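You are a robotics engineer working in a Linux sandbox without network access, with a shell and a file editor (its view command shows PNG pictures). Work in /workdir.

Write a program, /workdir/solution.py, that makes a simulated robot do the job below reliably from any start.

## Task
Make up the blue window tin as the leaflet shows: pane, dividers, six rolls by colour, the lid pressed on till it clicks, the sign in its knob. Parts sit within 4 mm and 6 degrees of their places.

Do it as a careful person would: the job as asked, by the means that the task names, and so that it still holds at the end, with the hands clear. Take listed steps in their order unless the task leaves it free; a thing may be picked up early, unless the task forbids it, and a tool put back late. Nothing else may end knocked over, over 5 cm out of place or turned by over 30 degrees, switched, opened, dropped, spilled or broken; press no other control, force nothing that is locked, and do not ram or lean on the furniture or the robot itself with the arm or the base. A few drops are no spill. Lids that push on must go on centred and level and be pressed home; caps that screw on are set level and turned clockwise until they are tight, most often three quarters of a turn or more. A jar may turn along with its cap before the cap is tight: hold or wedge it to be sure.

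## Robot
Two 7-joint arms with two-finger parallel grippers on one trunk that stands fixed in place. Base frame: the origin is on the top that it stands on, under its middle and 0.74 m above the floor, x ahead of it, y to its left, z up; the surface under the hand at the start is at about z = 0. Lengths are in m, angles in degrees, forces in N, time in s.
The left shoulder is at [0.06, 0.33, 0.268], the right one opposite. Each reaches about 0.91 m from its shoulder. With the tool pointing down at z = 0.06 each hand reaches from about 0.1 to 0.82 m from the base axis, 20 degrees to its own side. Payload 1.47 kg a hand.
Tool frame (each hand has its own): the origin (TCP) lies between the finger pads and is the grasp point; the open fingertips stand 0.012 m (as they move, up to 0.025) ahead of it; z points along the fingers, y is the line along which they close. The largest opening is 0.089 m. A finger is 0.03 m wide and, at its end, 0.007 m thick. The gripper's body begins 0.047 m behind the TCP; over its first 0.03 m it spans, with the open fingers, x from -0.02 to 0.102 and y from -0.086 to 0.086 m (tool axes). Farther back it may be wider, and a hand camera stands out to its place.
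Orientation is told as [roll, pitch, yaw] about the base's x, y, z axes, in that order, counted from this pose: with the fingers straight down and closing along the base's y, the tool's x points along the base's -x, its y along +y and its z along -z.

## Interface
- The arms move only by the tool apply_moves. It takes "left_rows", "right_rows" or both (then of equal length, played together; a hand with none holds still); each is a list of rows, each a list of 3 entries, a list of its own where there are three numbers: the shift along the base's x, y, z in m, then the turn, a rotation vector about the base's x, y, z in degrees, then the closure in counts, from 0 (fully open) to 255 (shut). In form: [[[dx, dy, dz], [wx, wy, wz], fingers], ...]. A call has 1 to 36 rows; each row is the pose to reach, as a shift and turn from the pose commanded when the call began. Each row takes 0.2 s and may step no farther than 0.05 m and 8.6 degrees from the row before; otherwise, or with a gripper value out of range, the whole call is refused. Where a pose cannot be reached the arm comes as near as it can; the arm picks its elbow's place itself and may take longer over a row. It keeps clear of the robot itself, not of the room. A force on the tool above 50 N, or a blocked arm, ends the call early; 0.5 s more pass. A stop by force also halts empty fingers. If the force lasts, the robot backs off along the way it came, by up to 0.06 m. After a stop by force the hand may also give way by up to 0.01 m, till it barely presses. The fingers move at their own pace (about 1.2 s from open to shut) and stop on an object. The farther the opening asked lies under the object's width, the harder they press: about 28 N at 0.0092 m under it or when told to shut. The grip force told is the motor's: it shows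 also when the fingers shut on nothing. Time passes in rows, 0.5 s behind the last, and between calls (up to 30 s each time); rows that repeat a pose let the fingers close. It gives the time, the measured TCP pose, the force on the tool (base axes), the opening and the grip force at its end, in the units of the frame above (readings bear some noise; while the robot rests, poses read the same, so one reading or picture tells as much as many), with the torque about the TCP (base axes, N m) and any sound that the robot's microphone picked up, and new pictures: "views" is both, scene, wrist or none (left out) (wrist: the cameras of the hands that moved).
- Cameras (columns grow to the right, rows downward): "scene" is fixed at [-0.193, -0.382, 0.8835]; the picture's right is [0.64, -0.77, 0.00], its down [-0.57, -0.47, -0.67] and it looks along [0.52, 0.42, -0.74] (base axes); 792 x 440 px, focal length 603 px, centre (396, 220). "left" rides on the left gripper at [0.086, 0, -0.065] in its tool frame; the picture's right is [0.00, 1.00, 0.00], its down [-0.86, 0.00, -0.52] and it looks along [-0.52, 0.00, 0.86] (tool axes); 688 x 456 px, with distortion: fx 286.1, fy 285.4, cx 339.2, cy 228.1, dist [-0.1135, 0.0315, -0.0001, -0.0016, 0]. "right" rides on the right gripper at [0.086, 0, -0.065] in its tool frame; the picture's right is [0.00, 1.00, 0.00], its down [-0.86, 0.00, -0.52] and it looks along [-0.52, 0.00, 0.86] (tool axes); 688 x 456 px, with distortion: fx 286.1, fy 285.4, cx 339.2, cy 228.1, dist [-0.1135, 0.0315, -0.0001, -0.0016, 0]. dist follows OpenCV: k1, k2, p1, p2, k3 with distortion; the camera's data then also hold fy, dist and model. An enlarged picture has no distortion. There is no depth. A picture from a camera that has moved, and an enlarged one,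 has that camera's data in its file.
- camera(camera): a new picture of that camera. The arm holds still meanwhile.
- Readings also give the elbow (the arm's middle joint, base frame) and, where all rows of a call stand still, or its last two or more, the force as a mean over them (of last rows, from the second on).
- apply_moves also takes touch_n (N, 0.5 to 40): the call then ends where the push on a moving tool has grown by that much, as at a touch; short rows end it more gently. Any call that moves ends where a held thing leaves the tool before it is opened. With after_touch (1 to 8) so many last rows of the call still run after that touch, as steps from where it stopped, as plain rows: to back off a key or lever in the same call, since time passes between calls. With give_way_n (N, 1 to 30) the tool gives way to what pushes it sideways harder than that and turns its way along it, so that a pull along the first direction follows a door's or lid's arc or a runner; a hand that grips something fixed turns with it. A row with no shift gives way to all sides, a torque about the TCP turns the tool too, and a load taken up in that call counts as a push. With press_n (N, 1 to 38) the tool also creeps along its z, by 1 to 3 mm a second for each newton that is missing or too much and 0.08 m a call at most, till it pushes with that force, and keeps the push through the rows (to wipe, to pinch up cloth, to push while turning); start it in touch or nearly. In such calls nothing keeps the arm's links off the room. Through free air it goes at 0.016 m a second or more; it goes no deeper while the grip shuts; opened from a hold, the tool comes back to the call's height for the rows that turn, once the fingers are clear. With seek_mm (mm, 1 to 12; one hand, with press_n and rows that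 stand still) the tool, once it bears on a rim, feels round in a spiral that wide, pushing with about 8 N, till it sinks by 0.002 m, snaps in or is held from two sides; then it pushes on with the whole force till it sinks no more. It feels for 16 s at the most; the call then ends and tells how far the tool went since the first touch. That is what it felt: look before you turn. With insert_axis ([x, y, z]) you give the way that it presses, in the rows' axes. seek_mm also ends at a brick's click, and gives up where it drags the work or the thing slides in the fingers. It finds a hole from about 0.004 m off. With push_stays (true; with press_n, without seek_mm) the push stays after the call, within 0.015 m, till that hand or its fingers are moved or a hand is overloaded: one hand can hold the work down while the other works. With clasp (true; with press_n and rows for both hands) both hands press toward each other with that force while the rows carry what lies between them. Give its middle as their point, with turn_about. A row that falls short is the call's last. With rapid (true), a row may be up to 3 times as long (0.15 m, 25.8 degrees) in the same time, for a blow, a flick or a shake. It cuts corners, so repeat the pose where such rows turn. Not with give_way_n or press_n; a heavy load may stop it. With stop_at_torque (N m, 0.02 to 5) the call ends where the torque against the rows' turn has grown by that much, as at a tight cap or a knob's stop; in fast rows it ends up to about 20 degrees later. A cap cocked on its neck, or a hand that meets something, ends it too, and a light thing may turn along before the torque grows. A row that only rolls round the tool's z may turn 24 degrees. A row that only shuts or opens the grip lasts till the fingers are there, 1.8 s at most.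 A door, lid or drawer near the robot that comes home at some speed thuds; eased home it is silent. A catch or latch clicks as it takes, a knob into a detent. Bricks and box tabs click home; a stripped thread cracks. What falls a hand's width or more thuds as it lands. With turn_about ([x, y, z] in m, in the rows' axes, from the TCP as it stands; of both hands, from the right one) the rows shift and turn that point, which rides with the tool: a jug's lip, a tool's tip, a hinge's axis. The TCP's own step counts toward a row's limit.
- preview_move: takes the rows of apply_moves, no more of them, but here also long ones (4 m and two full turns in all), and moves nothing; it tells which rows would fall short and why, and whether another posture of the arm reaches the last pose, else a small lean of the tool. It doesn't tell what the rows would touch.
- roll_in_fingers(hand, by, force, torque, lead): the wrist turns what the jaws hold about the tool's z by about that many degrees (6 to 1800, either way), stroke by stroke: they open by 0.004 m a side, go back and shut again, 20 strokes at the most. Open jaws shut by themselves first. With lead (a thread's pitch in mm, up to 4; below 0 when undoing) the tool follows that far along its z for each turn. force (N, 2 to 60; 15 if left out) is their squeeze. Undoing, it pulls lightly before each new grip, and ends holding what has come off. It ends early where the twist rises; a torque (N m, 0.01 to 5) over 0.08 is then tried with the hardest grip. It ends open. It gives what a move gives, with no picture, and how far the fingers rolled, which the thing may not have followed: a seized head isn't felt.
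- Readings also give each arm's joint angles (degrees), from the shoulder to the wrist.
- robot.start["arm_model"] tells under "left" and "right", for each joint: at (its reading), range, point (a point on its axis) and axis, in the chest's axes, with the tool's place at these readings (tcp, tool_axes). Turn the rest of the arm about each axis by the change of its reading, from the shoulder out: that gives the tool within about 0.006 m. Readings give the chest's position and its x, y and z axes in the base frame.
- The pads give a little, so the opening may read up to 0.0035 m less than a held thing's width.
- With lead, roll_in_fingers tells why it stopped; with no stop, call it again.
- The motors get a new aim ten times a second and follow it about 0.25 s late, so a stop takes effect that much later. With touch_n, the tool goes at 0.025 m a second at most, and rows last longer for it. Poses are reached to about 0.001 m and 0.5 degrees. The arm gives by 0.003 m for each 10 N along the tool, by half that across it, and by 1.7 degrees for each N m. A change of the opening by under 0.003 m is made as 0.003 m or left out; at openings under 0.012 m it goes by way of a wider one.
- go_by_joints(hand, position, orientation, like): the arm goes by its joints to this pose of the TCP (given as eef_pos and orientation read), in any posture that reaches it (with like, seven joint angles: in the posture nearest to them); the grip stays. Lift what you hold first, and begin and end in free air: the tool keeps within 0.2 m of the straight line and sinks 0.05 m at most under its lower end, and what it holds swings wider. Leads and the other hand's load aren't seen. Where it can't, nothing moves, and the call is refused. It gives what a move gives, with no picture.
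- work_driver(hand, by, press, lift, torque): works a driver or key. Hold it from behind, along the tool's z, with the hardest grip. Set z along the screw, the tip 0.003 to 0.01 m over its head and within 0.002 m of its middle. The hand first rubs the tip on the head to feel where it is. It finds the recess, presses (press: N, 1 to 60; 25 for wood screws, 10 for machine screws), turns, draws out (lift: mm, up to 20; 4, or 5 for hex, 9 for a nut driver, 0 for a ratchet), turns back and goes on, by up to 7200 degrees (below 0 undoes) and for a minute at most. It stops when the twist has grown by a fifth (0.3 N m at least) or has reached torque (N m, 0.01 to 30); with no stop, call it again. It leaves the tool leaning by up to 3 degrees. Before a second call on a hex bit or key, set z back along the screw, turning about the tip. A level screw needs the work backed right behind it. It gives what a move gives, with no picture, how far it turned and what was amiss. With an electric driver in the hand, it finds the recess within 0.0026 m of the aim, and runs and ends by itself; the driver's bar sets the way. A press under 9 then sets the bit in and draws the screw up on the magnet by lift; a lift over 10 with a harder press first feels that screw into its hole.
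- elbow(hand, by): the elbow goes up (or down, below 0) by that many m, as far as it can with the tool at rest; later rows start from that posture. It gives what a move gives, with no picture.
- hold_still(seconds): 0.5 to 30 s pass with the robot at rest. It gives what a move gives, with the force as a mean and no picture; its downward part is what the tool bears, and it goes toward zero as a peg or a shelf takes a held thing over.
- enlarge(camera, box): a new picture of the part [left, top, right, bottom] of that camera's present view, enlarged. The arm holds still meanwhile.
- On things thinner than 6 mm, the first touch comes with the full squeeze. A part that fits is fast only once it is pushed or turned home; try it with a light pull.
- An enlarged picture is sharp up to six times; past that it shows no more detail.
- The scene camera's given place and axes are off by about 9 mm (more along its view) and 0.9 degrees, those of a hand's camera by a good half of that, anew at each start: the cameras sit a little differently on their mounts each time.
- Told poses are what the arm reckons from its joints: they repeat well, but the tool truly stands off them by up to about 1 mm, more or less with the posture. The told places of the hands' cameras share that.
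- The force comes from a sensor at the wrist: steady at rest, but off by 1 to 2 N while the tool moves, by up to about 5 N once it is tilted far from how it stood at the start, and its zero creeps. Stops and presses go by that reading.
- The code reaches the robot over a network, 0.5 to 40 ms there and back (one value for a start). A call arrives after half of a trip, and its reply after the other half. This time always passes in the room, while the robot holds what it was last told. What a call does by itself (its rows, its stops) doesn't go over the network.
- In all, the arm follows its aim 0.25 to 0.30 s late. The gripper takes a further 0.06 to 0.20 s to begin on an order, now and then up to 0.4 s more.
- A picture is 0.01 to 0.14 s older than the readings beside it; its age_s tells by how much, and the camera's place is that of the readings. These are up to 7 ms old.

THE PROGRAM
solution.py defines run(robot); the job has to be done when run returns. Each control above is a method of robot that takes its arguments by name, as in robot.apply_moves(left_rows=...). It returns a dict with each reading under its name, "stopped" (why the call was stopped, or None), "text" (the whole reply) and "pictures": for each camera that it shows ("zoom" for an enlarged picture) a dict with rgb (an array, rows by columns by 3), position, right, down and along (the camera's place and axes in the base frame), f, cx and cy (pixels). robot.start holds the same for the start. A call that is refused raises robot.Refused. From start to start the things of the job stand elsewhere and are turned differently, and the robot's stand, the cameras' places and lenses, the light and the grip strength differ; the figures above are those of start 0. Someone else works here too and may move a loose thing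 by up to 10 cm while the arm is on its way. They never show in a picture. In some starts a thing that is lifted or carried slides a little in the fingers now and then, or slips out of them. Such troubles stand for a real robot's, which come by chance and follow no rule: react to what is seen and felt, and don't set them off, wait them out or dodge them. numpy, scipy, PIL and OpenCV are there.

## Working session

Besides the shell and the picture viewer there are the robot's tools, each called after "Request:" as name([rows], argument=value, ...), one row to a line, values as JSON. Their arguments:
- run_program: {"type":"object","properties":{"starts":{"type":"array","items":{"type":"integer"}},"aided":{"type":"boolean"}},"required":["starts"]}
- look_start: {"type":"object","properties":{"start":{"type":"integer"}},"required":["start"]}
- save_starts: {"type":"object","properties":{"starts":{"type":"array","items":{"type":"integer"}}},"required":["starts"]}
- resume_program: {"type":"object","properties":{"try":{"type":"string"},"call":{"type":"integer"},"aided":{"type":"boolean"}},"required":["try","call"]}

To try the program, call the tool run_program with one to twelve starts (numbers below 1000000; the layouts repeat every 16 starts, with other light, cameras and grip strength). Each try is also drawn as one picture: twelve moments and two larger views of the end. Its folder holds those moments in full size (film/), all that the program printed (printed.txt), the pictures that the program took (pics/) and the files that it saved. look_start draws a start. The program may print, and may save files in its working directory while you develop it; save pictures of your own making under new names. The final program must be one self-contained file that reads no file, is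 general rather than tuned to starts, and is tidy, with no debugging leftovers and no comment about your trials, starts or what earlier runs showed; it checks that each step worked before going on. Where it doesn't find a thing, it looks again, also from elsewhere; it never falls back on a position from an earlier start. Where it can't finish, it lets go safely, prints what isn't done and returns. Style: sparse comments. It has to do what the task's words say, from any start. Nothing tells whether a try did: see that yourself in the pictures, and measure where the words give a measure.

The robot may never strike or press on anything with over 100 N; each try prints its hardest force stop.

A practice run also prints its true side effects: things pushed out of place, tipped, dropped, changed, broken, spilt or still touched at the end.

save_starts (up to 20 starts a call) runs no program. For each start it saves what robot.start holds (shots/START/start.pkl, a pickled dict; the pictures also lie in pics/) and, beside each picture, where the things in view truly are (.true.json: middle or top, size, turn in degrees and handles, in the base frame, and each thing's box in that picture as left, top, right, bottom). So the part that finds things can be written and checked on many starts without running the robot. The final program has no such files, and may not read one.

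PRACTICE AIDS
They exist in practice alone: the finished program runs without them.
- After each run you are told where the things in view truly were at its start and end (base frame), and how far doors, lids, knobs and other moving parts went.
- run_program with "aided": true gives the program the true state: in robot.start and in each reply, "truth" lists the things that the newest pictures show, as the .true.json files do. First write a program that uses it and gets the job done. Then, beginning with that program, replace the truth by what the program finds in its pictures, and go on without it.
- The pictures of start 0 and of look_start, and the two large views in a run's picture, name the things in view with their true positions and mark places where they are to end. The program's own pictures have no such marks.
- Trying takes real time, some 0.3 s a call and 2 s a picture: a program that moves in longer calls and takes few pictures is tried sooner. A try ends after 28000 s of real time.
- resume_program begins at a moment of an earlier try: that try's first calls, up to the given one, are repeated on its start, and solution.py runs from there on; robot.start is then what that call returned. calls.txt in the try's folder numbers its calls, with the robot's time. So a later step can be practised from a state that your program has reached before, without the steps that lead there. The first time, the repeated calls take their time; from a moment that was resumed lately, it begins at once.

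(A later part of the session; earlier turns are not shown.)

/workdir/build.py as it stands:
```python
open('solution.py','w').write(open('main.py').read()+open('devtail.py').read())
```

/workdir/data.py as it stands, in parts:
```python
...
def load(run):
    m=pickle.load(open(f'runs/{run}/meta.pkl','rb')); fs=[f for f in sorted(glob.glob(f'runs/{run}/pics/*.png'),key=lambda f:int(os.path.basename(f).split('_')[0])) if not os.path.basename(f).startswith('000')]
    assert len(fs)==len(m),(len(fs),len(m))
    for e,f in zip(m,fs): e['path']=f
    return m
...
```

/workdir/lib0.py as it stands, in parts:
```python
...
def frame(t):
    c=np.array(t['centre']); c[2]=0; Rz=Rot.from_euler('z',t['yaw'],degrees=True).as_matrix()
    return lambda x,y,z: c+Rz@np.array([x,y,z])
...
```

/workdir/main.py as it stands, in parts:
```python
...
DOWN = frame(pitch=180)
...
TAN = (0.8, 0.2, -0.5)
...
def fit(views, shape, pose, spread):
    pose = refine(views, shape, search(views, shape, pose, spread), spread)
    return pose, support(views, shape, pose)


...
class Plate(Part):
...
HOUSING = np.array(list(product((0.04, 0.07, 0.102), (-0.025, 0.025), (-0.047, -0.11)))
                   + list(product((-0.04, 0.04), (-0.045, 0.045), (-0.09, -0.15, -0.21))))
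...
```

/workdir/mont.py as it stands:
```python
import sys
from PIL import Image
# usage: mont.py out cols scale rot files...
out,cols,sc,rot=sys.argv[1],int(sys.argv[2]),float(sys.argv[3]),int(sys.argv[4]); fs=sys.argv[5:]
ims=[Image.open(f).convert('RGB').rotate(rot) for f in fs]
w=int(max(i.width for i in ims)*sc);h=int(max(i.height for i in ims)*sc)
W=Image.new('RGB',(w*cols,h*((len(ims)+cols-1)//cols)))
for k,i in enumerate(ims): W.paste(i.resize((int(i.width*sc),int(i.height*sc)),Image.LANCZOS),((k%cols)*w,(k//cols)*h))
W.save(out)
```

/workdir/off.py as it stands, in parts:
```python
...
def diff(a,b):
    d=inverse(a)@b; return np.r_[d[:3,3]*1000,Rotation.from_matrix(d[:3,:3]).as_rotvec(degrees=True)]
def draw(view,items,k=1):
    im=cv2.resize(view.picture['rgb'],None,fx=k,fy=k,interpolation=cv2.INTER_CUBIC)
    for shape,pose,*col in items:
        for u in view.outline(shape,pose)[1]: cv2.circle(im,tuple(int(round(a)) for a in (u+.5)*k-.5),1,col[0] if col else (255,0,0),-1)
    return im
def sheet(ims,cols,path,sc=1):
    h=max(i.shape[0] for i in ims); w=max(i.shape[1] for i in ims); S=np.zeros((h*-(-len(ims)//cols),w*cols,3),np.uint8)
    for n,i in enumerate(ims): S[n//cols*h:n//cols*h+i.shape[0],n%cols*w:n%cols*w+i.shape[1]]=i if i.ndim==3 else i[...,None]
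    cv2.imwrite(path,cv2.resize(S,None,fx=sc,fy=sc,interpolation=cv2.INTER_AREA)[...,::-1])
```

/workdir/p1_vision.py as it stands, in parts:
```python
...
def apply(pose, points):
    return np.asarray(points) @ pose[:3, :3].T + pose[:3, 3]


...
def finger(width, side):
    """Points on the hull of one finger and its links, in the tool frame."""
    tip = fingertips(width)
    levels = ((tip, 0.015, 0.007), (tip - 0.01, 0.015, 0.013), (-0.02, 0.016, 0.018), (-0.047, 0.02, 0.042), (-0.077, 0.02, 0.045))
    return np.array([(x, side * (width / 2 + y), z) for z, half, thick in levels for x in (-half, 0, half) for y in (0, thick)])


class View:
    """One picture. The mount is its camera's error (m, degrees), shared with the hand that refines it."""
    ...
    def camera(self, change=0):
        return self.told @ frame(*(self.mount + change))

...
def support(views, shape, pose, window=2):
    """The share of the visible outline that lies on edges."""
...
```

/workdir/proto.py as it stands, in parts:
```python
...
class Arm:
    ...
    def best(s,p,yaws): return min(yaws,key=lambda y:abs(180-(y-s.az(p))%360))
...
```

```bash
cd /workdir && for s in 214 215 216 217 219; do echo == $s; ls runs/015_start$s; cat runs/015_start$s/printed.txt | tail -5; tail -3 runs/015_start$s/log.txt; tail -2 runs/015_start$s/calls.txt; done; echo; cat runs/015_start221/log.txt | head -40 | cut -c1-220; ls shots | head -30; ls shots/0 shots/0/pics; ls runs/011* ; ls v | head
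```

```text
== 214
log.txt
printed.txt
solution.py
    59 calibrate #43 ('left', [0.75, 0.92], '[-0.2 4.7 -7.7]', '[-0.5 -0.2 -0.0]', '[219.4 11.1 0.0][0.0 0.0 -73.1]', 'vs truth [0.4 -0.3 -0.0] tilt 0')
    90 calibrate #62 ('right', [0.9, 0.69], '[-1.8 0.8 -6.2]', '[-0.2 -0.2 -0.3]', '[219.5 10.8 0.0][0.0 0.0 -72.8]', 'vs truth [0.7 -0.3 -0.0] tilt 0')
== 215
log.txt
printed.txt
solution.py
    56 calibrate #39 ('left', [0.88, 0.71], '[-1.7 6.4 -2.7]', '[0.2 0.2 -0.0]', '[281.0 166.1 0.0][0.0 0.0 166.1]', 'vs truth [-0.4 -0.7 -0.0] tilt 0')
    81 calibrate #55 ('right', [0.9, 0.69], '[1.2 -0.5 -1.1]', '[-0.1 0.1 -0.2]', '[280.9 165.2 0.0][0.0 0.0 166.7]', 'vs truth [-0.6 0.1 -0.0] tilt 0')
== 216
calls.txt
film.png
log.txt
printed.txt
solution.py
    59 calibrate #41 ('left', [0.88, 0.74], '[-5.3 5.8 4.4]', '[0.2 0.0 -0.1]', '[240.4 -132.1 0.0][0.0 0.0 11.7]', 'vs truth [-0.1 -0.6 -0.0] tilt 0')
    89 calibrate #60 ('right', [0.89, 0.7], '[2.0 -2.8 2.8]', '[0.1 0.5 0.2]', '[240.1 -132.4 0.0][0.0 0.0 11.7]', 'vs truth [-0.4 -0.9 -0.0] tilt 0')
59 88.6 s hold_still
60 88.6 s enlarge
== 217
calls.txt
film.png
log.txt
printed.txt
solution.py
    57 calibrate #43 ('left', [0.93, 0.75], '[6.5 0.7 -8.6]', '[0.5 -0.4 -0.5]', '[218.0 -149.0 0.0][0.0 0.0 114.4]', 'vs truth [0.5 0.2 0.0] tilt 0')
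    88 calibrate #62 ('right', [0.94, 0.71], '[0.2 0.9 3.3]', '[-0.1 -0.1 -0.1]', '[218.8 -149.1 0.0][0.0 0.0 114.3]', 'vs truth [0.1 -0.6 0.0] tilt 0')
61 88.1 s hold_still
62 88.1 s enlarge
== 219
log.txt
printed.txt
solution.py
    60 calibrate #42 ('left', [0.91, 0.72], '[3.6 -4.2 -1.4]', '[0.0 -0.7 -0.1]', '[225.5 78.1 0.0][0.0 0.0 164.9]', 'vs truth [-0.2 0.4 0.0] tilt 0')
    89 calibrate #60 ('right', [0.88, 0.7], '[-1.0 -7.8 -0.6]', '[0.5 0.2 0.0]', '[225.6 77.8 0.0][0.0 0.0 165.6]', 'vs truth [-0.3 0.6 -0.0] tilt 0')

    51 calibrate #38 ('left', [0.94, 0.72], '[0.7 4.0 -2.2]', '[-0.1 0.3 -0.2]', '[336.9 183.1 0.0][0.0 0.0 28.2]', 'vs truth [-0.1 -0.6 -0.0] tilt 0')
    72 calibrate #51 ('right', [0.94, 0.75], '[-2.4 -1.2 -1.6]', '[-0.0 -0.1 0.3]', '[337.2 182.8 0.0][0.0 0.0 28.4]', 'vs truth [-0.0 -1.0 -0.0] tilt 0')
    72 find_parts #51 missing: 
    95 review #61 left [336.9 183.1 0.0][0.0 0.0 28.2] vs truth [-0.1 -0.6 -0.0] tilt 0
   109 inspect:pane #70 left [0.79] [518.1 471.8 7.8][0.0 0.0 93.1] vs truth [-0.2 -0.1 -0.2] tilt 0
   134 pick:pane #79 left [0.99] tilt 0 0.0028
   167 tin_in_place #82 (np.True_, [0.92])
   223   #87 apply_moves left [370.8 120.6 92.6] F [-0.4, -0.5, 0.5] w 0.0028 stopped in row 36 (left hand): touch
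   223 lower #87 [-0.3 0.2 -0.4][-0.0 -0.1 -0.1]
   241 check:pane #99 True [0.64] [-0.0 1.2 -5.5][-0.0 -0.0 0.1] vs truth [0.5 1.3 -5.5] tilt 0
   241 review:pane #99 left [336.9 182.9 0.0][0.0 0.0 28.2] vs truth [-0.2 -0.8 -0.0] tilt 0
   258 inspect:long_divider #108 left [0.79] [469.3 469.1 8.3][0.0 0.0 93.3] vs truth [0.0 -1.3 0.3] tilt 0
   272 TROUBLE #113 pick:long_divider the long divider has been moved [0.03]
   276 recover #115 
   290 inspect:long_divider #125 left [0.83] [469.3 469.2 8.3][0.0 0.0 93.2] vs truth [0.1 -1.3 0.3] tilt 0
   304 TROUBLE #130 pick:long_divider the long divider has been moved [0.1]
   308 recover #132 
   322 inspect:long_divider #142 left [0.84] [469.2 469.3 8.4][0.0 0.0 93.2] vs truth [0.2 -1.2 0.4] tilt 0
   336 TROUBLE #147 pick:long_divider the long divider has been moved [0.09]
   340 recover #149 
   355 inspect:long_divider #159 left [0.81] [469.3 469.3 8.4][0.0 0.0 93.3] vs truth [0.2 -1.3 0.4] tilt 0
   369 TROUBLE #164 pick:long_divider the long divider has been moved [0.05]
   372 recover #166 
   387 inspect:long_divider #176 left [0.81] [469.2 469.1 8.4][0.0 0.0 93.3] vs truth [0.0 -1.2 0.4] tilt 0
   401 TROUBLE #181 pick:long_divider the long divider has been moved [0.09]
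   405 recover #183 
   420 inspect:long_divider #193 left [0.84] [469.2 469.4 8.2][0.0 0.0 93.2] vs truth [0.3 -1.2 0.2] tilt 0
   434 TROUBLE #198 pick:long_divider the long divider has been moved [0.15]
   438 recover #200 
   452 inspect:long_divider #210 left [0.83] [469.2 469.3 8.0][0.0 0.0 93.2] vs truth [0.2 -1.2 -0.0] tilt 0
   466 TROUBLE #215 pick:long_divider the long divider has been moved [0.15]
   470 recover #217 
   484 inspect:long_divider #227 left [0.78] [469.2 469.0 8.6][0.0 0.0 93.3] vs truth [-0.0 -1.2 0.6] tilt 0
   499 TROUBLE #232 pick:long_divider the long divider has been moved [0.02]
   502 recover #234 
   507 END [('long divider', 8), ('short divider', 0), ('short divider', 0), ('white roll', 0), ('white roll', 0), ('pink roll', 0), ('pink roll', 0), ('green roll', 0), ('green roll', 0), ('lid', 0), ('sign', 0)]
0
1
10
11
12
13
14
15
2
3
4
5
6
7
8
9
shots/0:
pics
start.pkl

shots/0/pics:
000_left.json
000_left.png
000_left.true.json
000_right.json
000_right.png
000_right.true.json
000_scene.json
000_scene.png
000_scene.true.json
runs/011_start104:
calls.txt
film.png
meta.pkl
mount.pkl
printed.txt
solution.py

runs/011_start106:
calls.txt
film.png
meta.pkl
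mount.pkl
printed.txt
solution.py

runs/011_start111:
calls.txt
film.png
meta.pkl
mount.pkl
printed.txt
solution.py

runs/011_start112:
calls.txt
film.png
meta.pkl
mount.pkl
printed.txt
solution.py
a.png
b.png
c.png
scenes0.png
scenes1.png
scenes2.png
scenes3.pngtail: cannot open 'runs/015_start214/calls.txt' for reading: No such file or directory
tail: cannot open 'runs/015_start215/calls.txt' for reading: No such file or directory
tail: cannot open 'runs/015_start219/calls.txt' for reading: No such file or directory
```

View /workdir/runs/015_start221/film.png

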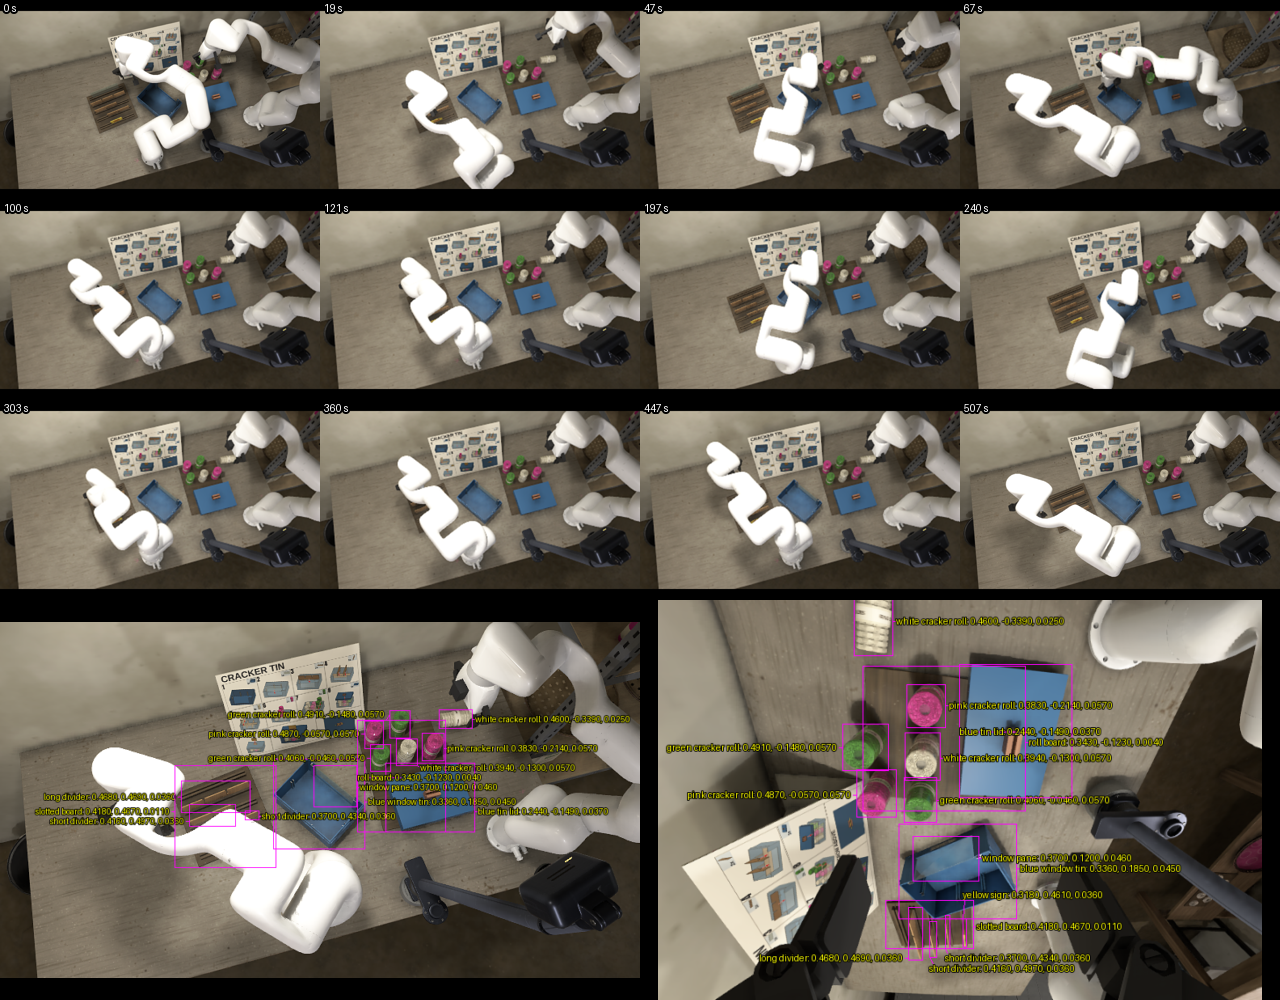

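```bash
cd /workdir
cat > solution.py <<'E'
def run(robot):
    robot.camera(camera="left")
E
sed -n 108,116p runs/015_start221/calls.txt; cat off.py data.py; grep -h "pick:" runs/01[45]*/log.txt | awk '{print $2,$5}' | sort | awk '{a[$1]=a[$1]" "$2} END{for(k in a) print k,a[k]}' | tr -d '[]'
```

```text
108 258.0 s enlarge
109 262.8 s go_by_joints
110 265.1 s apply_moves
111 270.9 s apply_moves
112 272.1 s hold_still
113 272.3 s camera
114 273.9 s apply_moves
115 275.6 s apply_moves
116 277.9 s apply_moves
import data,pickle,os,re,time
from main import *
np.set_printoptions(suppress=True,linewidth=200,precision=2)
class Run:
    def __init__(s,name):
        s.name=name; s.m=data.load(name); f=f'runs/{name}/mount.pkl'
        s.mount=pickle.load(open(f,'rb')) if os.path.exists(f) else {k:np.zeros(6) for k in ('left','right')}
    def views(s,tag,side=None):
        out=[]
        for e in s.m:
            if re.search(tag,e['tag']) and side in (None,e['side']) and e['side']!='scene':
                k=e['side']; st=e['state']; v=View(dict(e,rgb=data.rgb(e)),s.mount[k],frame(*st[k+'_eef_pos'],*st[k+'_orientation'])@DOWN,st[k+'_width']); v.e=e; out.append(v)
        return out
def truths(views,name):
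    out=[]
    for v in views:
        for t in v.e['truth'] or []:
            if name in t['name'] and all(np.linalg.norm(np.subtract(t['centre'],o['centre']))>0.02 for o in out): out.append(t)
    return out
def tin_truth(views):
    t=truths(views,'window tin')[0]; return frame(*t['centre'][:2],0,yaw=t['yaw'])@frame(y=-0.0015)
def diff(a,b):
    d=inverse(a)@b; return np.r_[d[:3,3]*1000,Rotation.from_matrix(d[:3,:3]).as_rotvec(degrees=True)]
def draw(view,items,k=1):
    im=cv2.resize(view.picture['rgb'],None,fx=k,fy=k,interpolation=cv2.INTER_CUBIC)
    for shape,pose,*col in items:
        for u in view.outline(shape,pose)[1]: cv2.circle(im,tuple(int(round(a)) for a in (u+.5)*k-.5),1,col[0] if col else (255,0,0),-1)
    return im
def sheet(ims,cols,path,sc=1):
    h=max(i.shape[0] for i in ims); w=max(i.shape[1] for i in ims); S=np.zeros((h*-(-len(ims)//cols),w*cols,3),np.uint8)
    for n,i in enumerate(ims): S[n//cols*h:n//cols*h+i.shape[0],n%cols*w:n%cols*w+i.shape[1]]=i if i.ndim==3 else i[...,None]
    cv2.imwrite(path,cv2.resize(S,None,fx=sc,fy=sc,interpolation=cv2.INTER_AREA)[...,::-1])
import pickle,glob,os,numpy as np
from PIL import Image
def load(run):
    m=pickle.load(open(f'runs/{run}/meta.pkl','rb')); fs=[f for f in sorted(glob.glob(f'runs/{run}/pics/*.png'),key=lambda f:int(os.path.basename(f).split('_')[0])) if not os.path.basename(f).startswith('000')]
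    assert len(fs)==len(m),(len(fs),len(m))
    for e,f in zip(m,fs): e['path']=f
    return m
def rgb(e): return np.array(Image.open(e['path']).convert('RGB'))
RUNS=['010_start12','011_start104','011_start106','011_start111','011_start112']
if __name__=='__main__':
    import sys,re
    print(' '.join(e['path'] for r in sys.argv[2:] for e in load(r) if re.search(sys.argv[1],e['tag'])))
pick:short_divider  0.78 0.87 0.8 0.92 0.92 0.93 0.94 0.94 0.95 0.95 0.96 0.96 0.96 0.97 0.97 0.97 0.98 0.98 0.99 0.99
pick:lid  1.0 1.0 1.0 1.0 1.0 1.0 1.0 1.0 1.0 1.0
pick:green_roll  0.71 0.89 0.93 0.93 0.94 0.95 0.95 0.96 0.96 0.97 0.98 0.98 0.98 0.98 0.98 0.99 0.99 0.9 1.0 1.0
pick:white_roll  0.58 0.77 0.77 0.91 0.91 0.93 0.93 0.95 0.95 0.95 0.95 0.95 0.96 0.97 0.97 0.97 0.98 0.98 0.98 0.98 0.98 1.0 1.0
TROUBLE  the the the the the the the the the the the the the
pick:sign  0.5 0.64 0.68 0.75 0.76 0.7 0.83 0.88 0.91 0.92 0.93
pick:pink_roll  0.85 0.85 0.87 0.87 0.89 0.89 0.93 0.93 0.94 0.95 0.95 0.96 0.96 0.98 0.99 0.99 0.99 0.9 1.0 1.0
pick:pane  0.85 0.85 0.8 0.93 0.94 0.97 0.97 0.99 0.99 0.99 1.0
pick:long_divider  0.86 0.94 0.97 0.97 0.98 0.98 0.99 0.99 1.0 1.0
```

Request:
resume_program(try="015_start221", call=112)

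```text
start 221: the program ran to its end; ended at 272 s after 1 calls; force stops 0; side effects: none; picture: runs/016_start221/film.png
truly, at the start (base frame, m): blue window tin middle [0.336, 0.185, 0.045], turned 28.0 degrees; window pane middle [0.518, 0.472, 0.05], turned -87.0 degrees; long divider middle [0.468, 0.469, 0.036], turned -87.0 degrees; short divider middle [0.37, 0.434, 0.036], turned -87.0 degrees; short divider middle [0.417, 0.497, 0.036], turned -87.0 degrees; yellow sign middle [0.319, 0.462, 0.036], turned -87.0 degrees; white cracker roll middle [0.394, -0.13, 0.057], turned -88.0 degrees; white cracker roll middle [0.46, -0.339, 0.025], turned -12.0 degrees; pink cracker roll middle [0.383, -0.214, 0.057], turned -48.0 degrees; pink cracker roll middle [0.487, -0.057, 0.057], turned -128.0 degrees; green cracker roll middle [0.406, -0.046, 0.057], turned -128.0 degrees; green cracker roll middle [0.491, -0.148, 0.057], turned -72.0 degrees; blue tin lid middle [0.244, -0.149, 0.037], turned -95.0 degrees; roll board middle [0.343, -0.123, 0.004], turned -98.0 degrees; cracker tin leaflet middle [0.65, 0.144, 0.133], turned -96.0 degrees; slotted board middle [0.418, 0.467, 0.011], turned -87.0 degrees
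truly, at the end (base frame, m): blue window tin middle [0.336, 0.185, 0.045], turned 28.0 degrees; window pane middle [0.37, 0.12, 0.046], turned -152.0 degrees; long divider middle [0.468, 0.469, 0.036], turned -87.0 degrees; short divider middle [0.37, 0.434, 0.036], turned -87.0 degrees; short divider middle [0.416, 0.497, 0.036], turned -87.0 degrees; yellow sign middle [0.318, 0.461, 0.036], turned -87.0 degrees; white cracker roll middle [0.394, -0.13, 0.057], turned -88.0 degrees; white cracker roll middle [0.46, -0.339, 0.025], turned -12.0 degrees; pink cracker roll middle [0.383, -0.214, 0.057], turned -48.0 degrees; pink cracker roll middle [0.487, -0.057, 0.057], turned -128.0 degrees; green cracker roll middle [0.406, -0.046, 0.057], turned -128.0 degrees; green cracker roll middle [0.491, -0.148, 0.057], turned -72.0 degrees; blue tin lid middle [0.244, -0.149, 0.037], turned -95.0 degrees; slotted board middle [0.418, 0.467, 0.011], turned -87.0 degrees; cracker tin leaflet middle [0.65, 0.144, 0.133], turned -96.0 degrees; roll board middle [0.343, -0.123, 0.004], turned -98.0 degrees
```

```bash
cd /workdir && python3 build.py; ls runs/016_start221/pics; cp runs/016_start221/pics/*left.png v/ 2>/dev/null; ls runs/016_start221/pics/*left.png | tail -1 | xargs -I{} cp {} v/a.png
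```

```text
140_left.json
140_left.png
```

View /workdir/v/a.png

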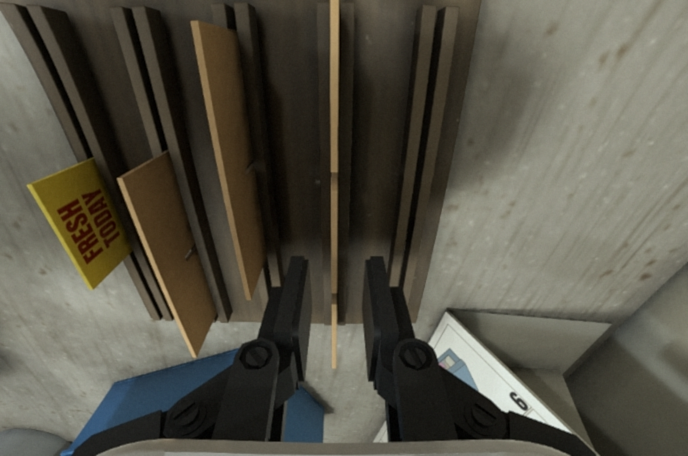

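```bash
cd /workdir && cat > t16.py <<'E'
from off import *
import json
p=json.load(open('runs/016_start221/pics/140_left.json')); print(p)
from PIL import Image
p['rgb']=np.array(Image.open('runs/016_start221/pics/140_left.png').convert('RGB'))
m=pickle.load(open('runs/015_start221/meta.pkl','rb')); e=[e for e in m if e['n']==113][0]
mount=pickle.load(open('runs/015_start221/mount.pkl','rb'))['left']
st=e['state']; v=View(dict(e,rgb=p['rgb']),mount,frame(*st['left_eef_pos'],*st['left_orientation'])@DOWN,st['left_width'])
pl=Plate("long divider", 214, 56, TAN, None); pose=frame(.4693,.4691,.0083,yaw=93.3)
print(support([v],pl.body,pose,4)); q,s=fit([v],pl.body,pose,[0.003,0.003,0,0,0,0]); print(diff(pose,q),s)
sheet([draw(v,[(pl.body,pose)],2)],1,'v/a.png')
E
python3 t16.py
```

```text
{'position': [0.4629, 0.5564, 0.1794], 'right': [0.9983, 0.0579, 0.0025], 'down': [0.0483, -0.8539, 0.5183], 'along': [0.0321, -0.5173, -0.8552], 'f': 286.1, 'cx': 339.2, 'cy': 228.1, 'fy': 285.4, 'dist': [-0.1135, 0.0315, -0.0001, -0.0016, 0], 'model': 'radial', 'age_s': 0.087}
0.030881938
[0.04 2.   0.   0.   0.   0.  ] 0.9856612
```

View /workdir/v/a.png

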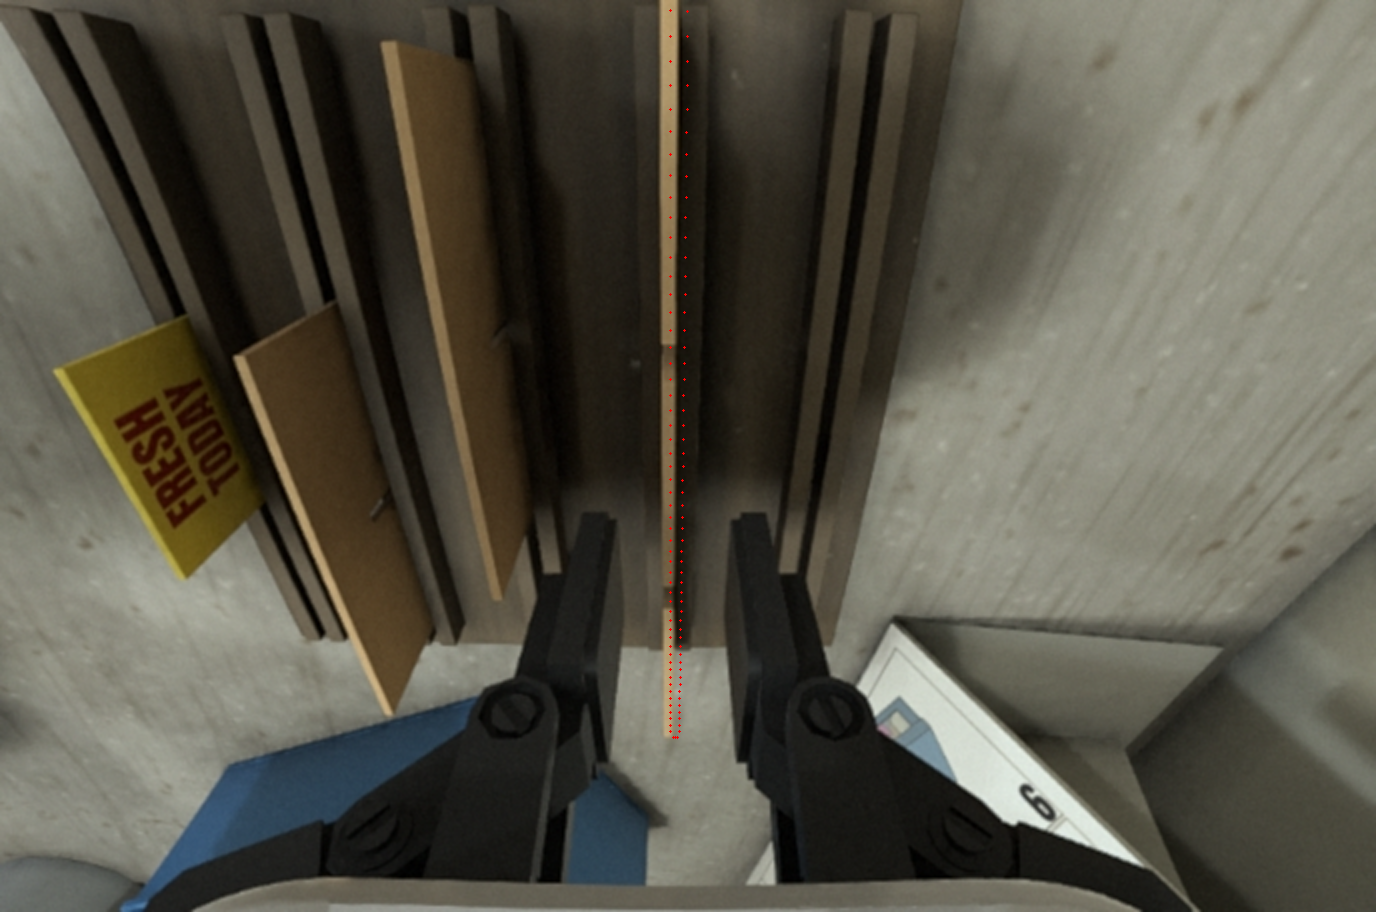

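```bash
cd /workdir && grep -l "left the tool" runs/*/printed.txt runs/*/log.txt; grep -B2 -A3 "left the tool" runs/*/printed.txt | cut -c1-230 | head -70; sed -n '/^   5[0-9][0-9]/,/^   7[0-9][0-9]/p' runs/015_start210/log.txt | cut -c1-250 | head -30; grep -n "white\|lower\|hand_over" runs/015_start223/log.txt | cut -c1-200 | sed -n 5,30p
```

```text
runs/009_start2/printed.txt
runs/011_start106/printed.txt
runs/009_start2/printed.txt-  l move t 39.0 [0.3721 0.3544 0.0692] [0.2, 0.0, -92.2] w 0.022 0.0 F [-0.1  0.1 -0.4] [-0.02, -0.02, 0.0] 
runs/009_start2/printed.txt-  l grip 0 t 40.8 [0.372  0.3544 0.0691] [0.2, 0.0, -92.2] w 0.0028 25.5 F [-0.1 -0.1 -0.2] [0.0, -0.01, -0.01] 
runs/009_start2/printed.txt:  l lift t 42.0 [0.3715 0.3543 0.1676] [0.3, 0.0, -92.2] w 0.0 22.7 F [ 0.   0.2 -0.1] [-0.03, 0.0, -0.02] ['stopped in row 4 (left hand): the held thing left the tool; the commanded pose is now the mea
runs/009_start2/printed.txt-  TRUE long divider [0.371, 0.354, 0.036] -93.0 0
runs/009_start2/printed.txt-== short divider [0.271, 0.328, 0.036]
runs/009_start2/printed.txt-  l travel t 43.5 [0.2696 0.2959 0.1892] [0.2, 0.1, -92.2] w 0.0 23.2 F [ 0.1  0.4 -0.2] [-0.06, 0.0, -0.01] 
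--
runs/011_start106/printed.txt-    err move [-0.4 -0.7 -0.4] [ 0.   0.1 -0. ] 
runs/011_start106/printed.txt-  r grip 0.04 t 296.5 [ 0.5627 -0.2187  0.0278] [0.0, -0.1, 175.0] w 0.0488 27.4 F [-0.4  0.1  0.8] [-0.03, -0.05, -0.01] 
runs/011_start106/printed.txt:  r lift t 298.3 [ 0.5628 -0.2183  0.1869] [-0.1, 0.2, 175.0] w 0.04 0.2 F [0.  0.2 0.7] [-0.03, 0.01, 0.0] ['stopped in row 6 (right hand): the held thing left the tool; the commanded pose is now the
runs/011_start106/printed.txt:    err lift [ -0.2  -0.3 -43.1] [ 0.1 -0.2  0. ] stopped in row 6 (right hand): the held thing left the tool; the commanded pose is now the measured one
runs/011_start106/printed.txt-  HELD lifted green cracker roll [ -4.  -3. 162.] 85.0 90 [0.56, -0.215, 0.025] [-0.007, 0.057]
runs/011_start106/printed.txt-  DROPPED [ 0.5628 -0.2183  0.1869]
runs/011_start106/printed.txt-  r move t 299.4 [ 0.5631 -0.2182  0.2297] [-0.1, 0.1, 175.0] w 0.04 0.0 F [0.2 0.3 0.1] [-0.04, 0.03, -0.01] 
   509 check:short_divider #271 True [0.99] [-0.0 0.4 0.7][0.0 0.1 -0.1] vs truth [0.5 0.2 0.7] tilt 0
   509 review:short_divider #271 left [213.9 93.4 0.0][0.0 0.0 8.0] vs truth [-0.3 -0.0 -0.0] tilt 0
   532 inspect:white_roll #283 right [0.92] [484.3 -333.0 56.6][0.0 0.0 0.0] vs truth [0.3 -1.0 -0.4] tilt 0
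   553 pick:white_roll #292 right [1.0] tilt 15 0.0497
   558 tin_in_place #296 (np.True_, [0.77])
   560 TROUBLE #298 set_in:white_roll the right hand falls short [0.77]
   583 lower #305 [-0.1 0.0 -0.1][0.2 0.1 -0.2]
   586 recover #307 
   602 inspect:white_roll #317 right [0.91] [484.1 -332.7 56.6][0.0 0.0 0.0] vs truth [0.1 -0.7 -0.4] tilt 0
   623 pick:white_roll #326 right [0.93] tilt 0 0.0493
   625   REFUSED #328 go_by_joints right [0.137 0.122 0.24 ] [  0.  -0. -82.] it found no way there; nothing moved
   625 TROUBLE #328 set_in:white_roll the right arm has no way there []
   644 lower #333 [0.2 -0.1 -0.2][0.2 -0.1 -0.1]
   648 recover #335 
   663 inspect:white_roll #345 right [0.92] [484.0 -332.3 56.3][0.0 0.0 0.0] vs truth [0.0 -0.3 -0.7] tilt 0
   685 pick:white_roll #354 right [0.93] tilt 0 0.0493
   692 tin_in_place #358 (np.True_, [0.79])
   718 lower #363 [-0.0 0.2 4.1][-0.1 -0.1 0.0]
29:   486 lower #218 [-0.1 0.4 75.2][0.1 0.0 0.0]
30:   500 lower #221 [0.1 -0.2 22.2][0.1 0.0 0.0]
33:   547 inspect:white_roll #247 right [0.91] [545.5 -378.2 57.1][0.0 0.0 0.0] vs truth [1.5 0.8 0.1] tilt 0
34:   568 pick:white_roll #256 right [0.95] tilt 0 0.0496
36:   596 lower #264 [0.7 -0.1 3.8][-0.0 -0.1 -0.0]
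37:   616 check:white_roll #278 True [0.94] [2.3 -0.0 0.1][0.0 0.0 -0.0] vs truth [-1.8 0.2 0.1] tilt 0
38:   616 review:white_roll #278 right [269.0 63.7 0.0][0.0 0.0 -169.0] vs truth [-0.7 -2.1 -0.0] tilt 0
39:   632 inspect:white_roll #287 right [0.91] [434.3 -269.4 57.2][0.0 0.0 0.0] vs truth [1.3 1.6 0.2] tilt 0
40:   655 pick:white_roll #296 right [0.95] tilt 0 0.0496
42:   683 lower #304 [0.7 -0.1 4.1][-0.1 0.1 0.0]
43:   704 check:white_roll #318 True [0.95] [2.4 -0.0 0.1][0.0 0.0 -0.0] vs truth [-1.6 0.2 0.1] tilt 0
44:   704 check:white_roll #318 True [0.91] [-0.2 0.3 0.3][0.0 0.0 -0.0] vs truth [-2.1 -0.3 0.3] tilt 0
45:   704 review:white_roll #318 right [269.0 63.5 0.0][0.0 0.0 -169.0] vs truth [-0.6 -2.0 -0.0] tilt 0
49:   769 lower #344 [0.2 -0.2 4.0][0.2 -0.0 -0.2]
50:   793 check:white_roll #358 False [0.91] [2.5 -0.0 0.1][0.0 0.0 0.0] vs truth [-1.6 0.0 0.1] tilt 0
51:   793 check:white_roll #358 True [0.92] [-0.3 0.3 0.1][0.0 0.0 0.0] vs truth [-2.3 -0.4 0.1] tilt 0
54:   810 inspect:white_roll #369 left [0.8] [347.8 34.9 52.8][0.0 0.0 -79.0] vs truth [0.0 -0.3 -0.2] tilt 0
55:   833 pick:white_roll #378 left [0.95] tilt 15 0.05
57:   860 lower #386 [-0.1 0.1 3.9][-0.1 0.1 0.0]
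58:   881 check:white_roll #399 True [0.84] [-1.9 1.4 0.1][0.0 0.0 0.0] vs truth [0.3 0.2 0.1] tilt 0
59:   881 check:white_roll #399 True [0.86] [-0.4 0.6 -0.2][0.0 0.0 0.0] vs truth [-0.7 0.7 -0.2] tilt 0
61:   881 review:white_roll #399 left [269.9 62.2 0.0][0.0 0.0 -169.0] vs truth [-0.1 0.3 -0.0] tilt 0
66:   975 hand_over:pink_roll #446 [0.5, 0.77, 0.78]
68:  1006 lower #455 [0.1 0.2 3.9][-0.1 -0.2 0.0]
69:  1028 check:white_roll #469 True [0.84] [-1.9 1.6 0.1][0.0 0.0 0.0] vs truth [0.4 0.4 0.1] tilt 0
70:  1028 check:white_roll #469 True [0.83] [-0.2 0.5 0.1][0.0 0.0 0.0] vs truth [-0.5 0.6 0.1] tilt 0
```

```bash
cd /workdir && cat > t17.py <<'E'
from off import *
import glob
for f in sorted(glob.glob('runs/01[45]*/meta.pkl')):
    m=pickle.load(open(f,'rb')); best={}
    for e in m:
        for k,sg in (('right',1),('left',-1)):
            st=e['state']; P=frame(*st[k+'_eef_pos'],*st[k+'_orientation'])@DOWN; w=st[k+'_width']
            hull=apply(P,np.r_[finger(w,-1),finger(w,1),HOUSING])
            for nm,ax in (('own',(0.06,-.33*sg)),('other',(0.06,.33*sg)),('pole',(0,0))):
                d=np.linalg.norm(hull[:,:2]-ax,axis=1); i=d.argmin()
                if d[i]<best.get(nm,(9,))[0]: best[nm]=(round(d[i],3),round(hull[i,2],2),e['n'],k)
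                if '210' in f and e['n'] in(296,358) and k=='right': print(e['n'],nm,d[i],hull[i],st[k+'_eef_pos'],st[k+'_orientation'],st['left_joint angles'])
    print(f.split('/')[1],{k:tuple(map(str,v)) for k,v in best.items()})
E
python3 t17.py; grep -h " lower" runs/01[45]*/log.txt | wc -l;  for f in runs/01[45]*/log.txt; do echo $f $(grep " lower" $f | awk '{print $6}' | sed 's/\].*//' | tr '\n' ' '); done
```

```text
014_start202 {'own': ('0.126', '0.3', '578', 'right'), 'other': ('0.122', '0.29', '476', 'right'), 'pole': ('0.108', '0.33', '578', 'right')}
014_start204 {'own': ('0.088', '0.29', '613', 'left'), 'other': ('0.211', '0.38', '50', 'right'), 'pole': ('0.097', '0.32', '39', 'left')}
014_start208 {'own': ('0.128', '0.29', '631', 'right'), 'other': ('0.168', '0.32', '597', 'right'), 'pole': ('0.103', '0.32', '621', 'right')}
014_start212 {'own': ('0.093', '0.4', '706', 'left'), 'other': ('0.144', '0.38', '41', 'left'), 'pole': ('0.075', '0.32', '368', 'left')}
015_start209 {'own': ('0.109', '0.29', '556', 'left'), 'other': ('0.206', '0.38', '52', 'right'), 'pole': ('0.093', '0.38', '41', 'left')}
296 own 0.35264580371818194 [0.11 0.02 0.43] [0.1373, 0.1181, 0.2397] [0.1, 15.0, -82.0] [-30.7, -36.1, -0.2, 120.5, 0.1, 95.5, 58.9]
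296 other 0.13601158289117685 [0.1  0.2  0.31] [0.1373, 0.1181, 0.2397] [0.1, 15.0, -82.0] [-30.7, -36.1, -0.2, 120.5, 0.1, 95.5, 58.9]
296 pole 0.10114052240274765 [0.07 0.07 0.31] [0.1373, 0.1181, 0.2397] [0.1, 15.0, -82.0] [-30.7, -36.1, -0.2, 120.5, 0.1, 95.5, 58.9]
358 own 0.35393296541061936 [0.13 0.02 0.35] [0.138, 0.1222, 0.24] [-0.1, -0.1, 97.9] [-30.7, -36.1, -0.2, 120.5, 0.1, 95.4, 58.9]
358 other 0.17674103471255984 [0.09 0.16 0.33] [0.138, 0.1222, 0.24] [-0.1, -0.1, 97.9] [-30.7, -36.1, -0.2, 120.5, 0.1, 95.4, 58.9]
358 pole 0.1171321595938316 [0.07 0.09 0.32] [0.138, 0.1222, 0.24] [-0.1, -0.1, 97.9] [-30.7, -36.1, -0.2, 120.5, 0.1, 95.4, 58.9]
015_start210 {'own': ('0.095', '0.29', '223', 'left'), 'other': ('0.136', '0.31', '296', 'right'), 'pole': ('0.085', '0.33', '727', 'left')}
015_start211 {'own': ('0.09', '0.29', '676', 'left'), 'other': ('0.187', '0.38', '54', 'right'), 'pole': ('0.076', '0.32', '539', 'right')}
015_start213 {'own': ('0.105', '0.29', '589', 'left'), 'other': ('0.159', '0.32', '455', 'right'), 'pole': ('0.084', '0.28', '115', 'left')}
015_start221 {'own': ('0.15', '0.48', '17', 'right'), 'other': ('0.17', '0.34', '42', 'right'), 'pole': ('0.203', '0.38', '38', 'left')}
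015_start222 {'own': ('0.117', '0.29', '574', 'left'), 'other': ('0.141', '0.45', '479', 'right'), 'pole': ('0.108', '0.38', '42', 'left')}
015_start223 {'own': ('0.121', '0.29', '677', 'left'), 'other': ('0.174', '0.32', '50', 'right'), 'pole': ('0.101', '0.32', '39', 'left')}
145
runs/014_start202/log.txt 0.0 0.5 74.8 21.8 74.8 22.1 4.4 4.0 4.1 4.2 4.1 4.0 0.6 -2.2 -1.1
runs/014_start204/log.txt 0.5 1.1 75.3 22.2 74.9 21.8 4.8 3.9 4.0 3.8 4.5 3.5 0.7 -0.3
runs/014_start208/log.txt -0.6 0.2 74.7 21.3 75.0 21.5 3.4 3.9 4.1 3.8 4.3 3.8 3.5 -1.3
runs/014_start212/log.txt -0.8 0.1 75.4 21.8 74.8 22.6 4.0 4.2 4.5 6.6 4.5 4.1 1.5 -0.9
runs/015_start209/log.txt -0.8 0.1 74.9 22.0 75.3 21.9 4.0 4.7 3.6 4.0 4.1 4.1 0.8 -0.3
runs/015_start210/log.txt -0.4 0.9 74.8 21.7 75.0 21.7 -0.1 -0.2 4.1 3.8 4.5 4.3 3.8 4.3 1.1 -0.8
runs/015_start211/log.txt -0.1 0.9 74.4 22.1 74.6 22.2 3.4 3.8 3.9 4.2 3.8 4.5 0.5 -2.6
runs/015_start213/log.txt 0.5 1.0 74.9 22.0 75.2 22.3 4.5 4.3 4.2 4.5 3.9 4.3 0.9 -1.4
runs/015_start214/log.txt
runs/015_start215/log.txt
runs/015_start216/log.txt
runs/015_start217/log.txt
runs/015_start219/log.txt
runs/015_start221/log.txt -0.4
runs/015_start222/log.txt 0.3 -0.2 74.7 21.5 75.1 21.9 4.3 4.2 3.9 4.0 4.0 4.6 0.7 -0.9
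runs/015_start223/log.txt -0.9 1.6 74.8 21.9 75.2 22.2 3.8 4.1 4.0 3.9 3.9 4.1 3.8 1.0 -0.9
```

```bash
cd /workdir && grep -h -B1 "snap" runs/01[45]*/log.txt | cut -c1-200 | grep -v "^--" | head -30; grep -h "check:\(sign\|lid\)" runs/015*/log.txt | cut -c1-140;  grep -h "check:pane" runs/01[45]*/log.txt | cut -c1-140; grep -h "tin_in_place" runs/015*/log.txt | awk '{print $5}' | tr -d '[])' | sort -n | head -5
```

```text
  1199 lower #607 [0.2 -0.1 0.6][0.0 0.0 0.1]
  1206   #610 apply_moves right [265.5 190.1 134.0] F [-6.1, -14.4, 35.0] w 0.024 heard: snap
  1132 lower #571 [0.3 0.2 0.7][0.2 -0.0 0.0]
  1139   #574 apply_moves right [278.4 17.8 136.8] F [-11.0, -12.0, 37.2] w 0.024 heard: snap
  1273 lower #664 [0.3 -0.5 3.5][-0.0 -0.1 -0.1]
  1277   #666 apply_moves right [316.1 152.3 141.0] F [-4.2, -9.5, 22.5] w 0.024 heard: snap
  1222 lower #655 [0.1 0.3 1.5][-0.1 0.1 -0.1]
  1228   #658 apply_moves right [217.8 -37.3 137.3] F [-7.2, -12.2, 35.5] w 0.0241 heard: snap
  1134 lower #513 [-0.0 0.3 0.8][-0.0 -0.1 -0.1]
  1139   #515 apply_moves right [264.9 15.3 137.9] F [-5.3, -8.7, 21.8] w 0.0241 heard: snap
  1298 lower #639 [-0.3 -0.2 1.1][-0.1 -0.0 0.0]
  1302   #641 apply_moves right [221.2 95.9 137.8] F [-4.4, -9.1, 22.6] w 0.0241 heard: snap
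  1214 lower #592 [-1.1 -0.2 0.5][-0.0 0.1 0.1]
  1221   #595 apply_moves right [226.5 2.7 133.8] F [-4.6, -14.3, 35.8] w 0.024 heard: snap
  1190 lower #548 [0.3 0.1 0.9][-0.1 -0.1 0.2]
  1197   #551 apply_moves right [234.7 72.6 134.1] F [-7.5, -13.6, 36.5] w 0.0239 heard: snap
  1170 lower #530 [0.1 0.2 0.7][0.2 -0.1 0.1]
  1177   #533 apply_moves right [252.4 149.5 133.9] F [-4.0, -11.8, 36.6] w 0.024 heard: snap
  1369 lower #635 [-0.1 -0.2 1.0][-0.1 -0.1 -0.0]
  1373   #637 apply_moves right [270.6 65.1 138.1] F [-3.9, -8.7, 23.8] w 0.024 heard: snap
  1169 check:lid #532 True [0.76] [0.4 0.3 -0.5][0.2 0.1 -0.0] vs truth [0.6 0.4 -0.5] tilt 0
  1186 check:lid #543 True [0.82] [0.0 0.1 -0.6][0.3 -0.0 0.1] vs truth [0.2 0.8 -0.6] tilt 0
  1268 check:lid #587 True [0.82] [0.1 0.2 -0.7][0.2 -0.0 0.1] vs truth [0.3 0.8 -0.7] tilt 0
  1268 check:sign #587 True [0.64] [0.5 0.5 -3.3][1.0 0.1 0.0] vs truth [-0.3 0.2 -3.3] tilt 0
  1339 check:lid #661 True [0.79] [0.2 0.2 -0.5][0.2 -0.1 0.1] vs truth [1.5 -0.1 -0.5] tilt 0
  1362 check:lid #677 True [0.78] [0.0 0.6 -0.2][-0.0 0.1 0.1] vs truth [-0.1 0.5 -0.2] tilt 0
  1449 check:lid #727 True [0.78] [-0.3 0.5 -0.3][0.2 0.0 0.1] vs truth [-0.4 0.3 -0.3] tilt 0
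  1449 check:sign #727 True [0.7] [-0.3 -0.0 -3.1][0.3 -0.1 0.4] vs truth [-1.9 -0.6 -3.1] tilt 0
  1250 check:lid #614 True [0.69] [-1.0 -0.5 -0.7][-0.0 0.2 0.3] vs truth [0.1 -0.1 -0.7] tilt 0
  1342 check:lid #671 True [0.75] [0.4 -0.3 -0.8][0.4 -0.1 0.6] vs truth [0.3 -0.1 -0.8] tilt 0
  1432 check:lid #722 True [0.75] [0.6 -0.4 -0.8][0.4 0.0 0.6] vs truth [0.6 -0.1 -0.8] tilt 0
  1432 check:sign #722 True [0.61] [-0.1 1.0 -4.1][1.2 -0.1 -0.3] vs truth [-0.9 -0.1 -4.1] tilt 0
  1227 check:lid #570 True [0.73] [0.6 -0.5 -0.9][0.5 -0.0 0.1] vs truth [-0.7 0.3 -0.9] tilt 0
  1247 check:lid #584 True [0.84] [-0.2 -0.2 -0.8][0.2 0.1 -0.0] vs truth [-0.6 0.3 -0.8] tilt 0
  1335 check:lid #632 True [0.85] [-0.0 0.2 -0.6][0.0 0.0 -0.0] vs truth [-0.5 0.7 -0.6] tilt 0
  1335 check:sign #632 True [0.67] [-0.4 -1.0 -3.7][-1.1 0.1 -0.0] vs truth [-0.9 0.3 -3.7] tilt 0
  1205 check:lid #549 True [0.8] [-0.4 -0.6 -0.6][0.0 -0.0 0.1] vs truth [-0.4 -0.3 -0.6] tilt 0
  1223 check:lid #561 True [0.82] [-0.1 -0.2 -0.8][0.2 0.1 0.1] vs truth [-0.7 0.2 -0.8] tilt 0
  1309 check:lid #609 True [0.82] [-0.3 -0.1 -0.7][0.1 0.0 0.0] vs truth [-0.8 0.3 -0.7] tilt 0
  1309 check:sign #609 True [0.55] [1.6 -0.3 -3.3][-0.6 -0.8 -0.7] vs truth [0.4 0.4 -3.3] tilt 0
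  1401 check:lid #653 True [0.77] [-0.3 -0.2 -0.4][-0.1 0.1 0.1] vs truth [0.2 -1.6 -0.4] tilt 0
  1418 check:lid #664 True [0.78] [-0.1 -0.5 -0.5][-0.2 0.0 0.2] vs truth [0.2 -0.2 -0.5] tilt 0
  1496 check:lid #706 True [0.77] [-0.3 -0.4 -0.5][-0.2 -0.0 0.1] vs truth [0.0 0.1 -0.5] tilt 0
  1496 check:sign #706 True [0.64] [0.4 -0.4 -3.7][-0.8 0.4 0.6] vs truth [0.7 0.1 -3.7] tilt 0
   200 check:pane #106 True [0.77] [0.0 -0.3 0.0][0.0 0.0 -0.2] vs truth [-0.5 -0.4 0.0] tilt 0
   203 check:pane #108 True [0.94] [0.0 1.0 -3.0][0.0 -0.1 -0.1] vs truth [0.5 0.3 -3.0] tilt 0
   196 check:pane #106 True [0.61] [0.0 0.5 -5.2][-0.0 -0.0 -0.1] vs truth [-0.3 0.2 -5.2] tilt 0
   218 check:pane #124 True [0.84] [-0.0 -0.7 -0.0][-0.0 0.1 0.2] vs truth [-0.9 0.0 -0.0] tilt 0
   248 check:pane #110 True [0.83] [0.0 1.4 -4.0][0.0 0.0 -0.1] vs truth [-0.7 1.5 -4.0] tilt 0
   206 check:pane #125 True [0.76] [-0.0 0.7 -3.2][0.0 -0.2 -0.2] vs truth [-0.2 0.6 -3.2] tilt 0
   293 check:pane #148 True [0.74] [-0.0 0.0 -0.3][0.0 -0.1 -0.2] vs truth [-0.3 0.0 -0.3] tilt 0
   263 check:pane #115 True [0.79] [-0.0 0.4 -3.2][-0.0 0.3 -0.0] vs truth [-0.7 0.8 -3.2] tilt 0
   241 check:pane #99 True [0.64] [-0.0 1.2 -5.5][-0.0 -0.0 0.1] vs truth [0.5 1.3 -5.5] tilt 0
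   263 check:pane #114 True [0.88] [0.0 1.3 -3.8][-0.0 -0.1 -0.1] vs truth [-0.5 0.9 -3.8] tilt 0
   258 check:pane #110 True [0.68] [0.0 1.2 -4.6][-0.0 1.5 0.5] vs truth [1.8 1.1 -4.6] tilt 0
0.46
0.46
0.48
0.53
0.54
```

```bash
cd /workdir && ls pics v; find runs -name "*.png" | grep -v film.png | head -40
```

```text
pics:

v:
140_left.png
a.png
b.png
c.png
scenes0.png
scenes1.png
scenes2.png
scenes3.png
runs/016_start221/film/01_14s.png
runs/016_start221/film/04_67s.png
runs/016_start221/film/11_272s.png
runs/016_start221/film/02_33s.png
runs/016_start221/film/00_0s.png
runs/016_start221/film/06_108s.png
runs/016_start221/film/08_167s.png
runs/016_start221/film/07_121s.png
runs/016_start221/film/09_215s.png
runs/016_start221/film/03_47s.png
runs/016_start221/film/10_253s.png
runs/016_start221/film/05_90s.png
runs/016_start221/pics/140_left.png
runs/002_start1/pics/000_scene.png
runs/003_start1/pics/008_zoom.png
runs/003_start1/pics/007_zoom.png
runs/003_start1/pics/001_zoom.png
runs/003_start1/pics/006_zoom.png
```

```bash
cd /workdir && python3 mont.py v/a.png 2 1 0 runs/003_start1/pics/00[1678]_zoom.png
```

```text
(no output)
```

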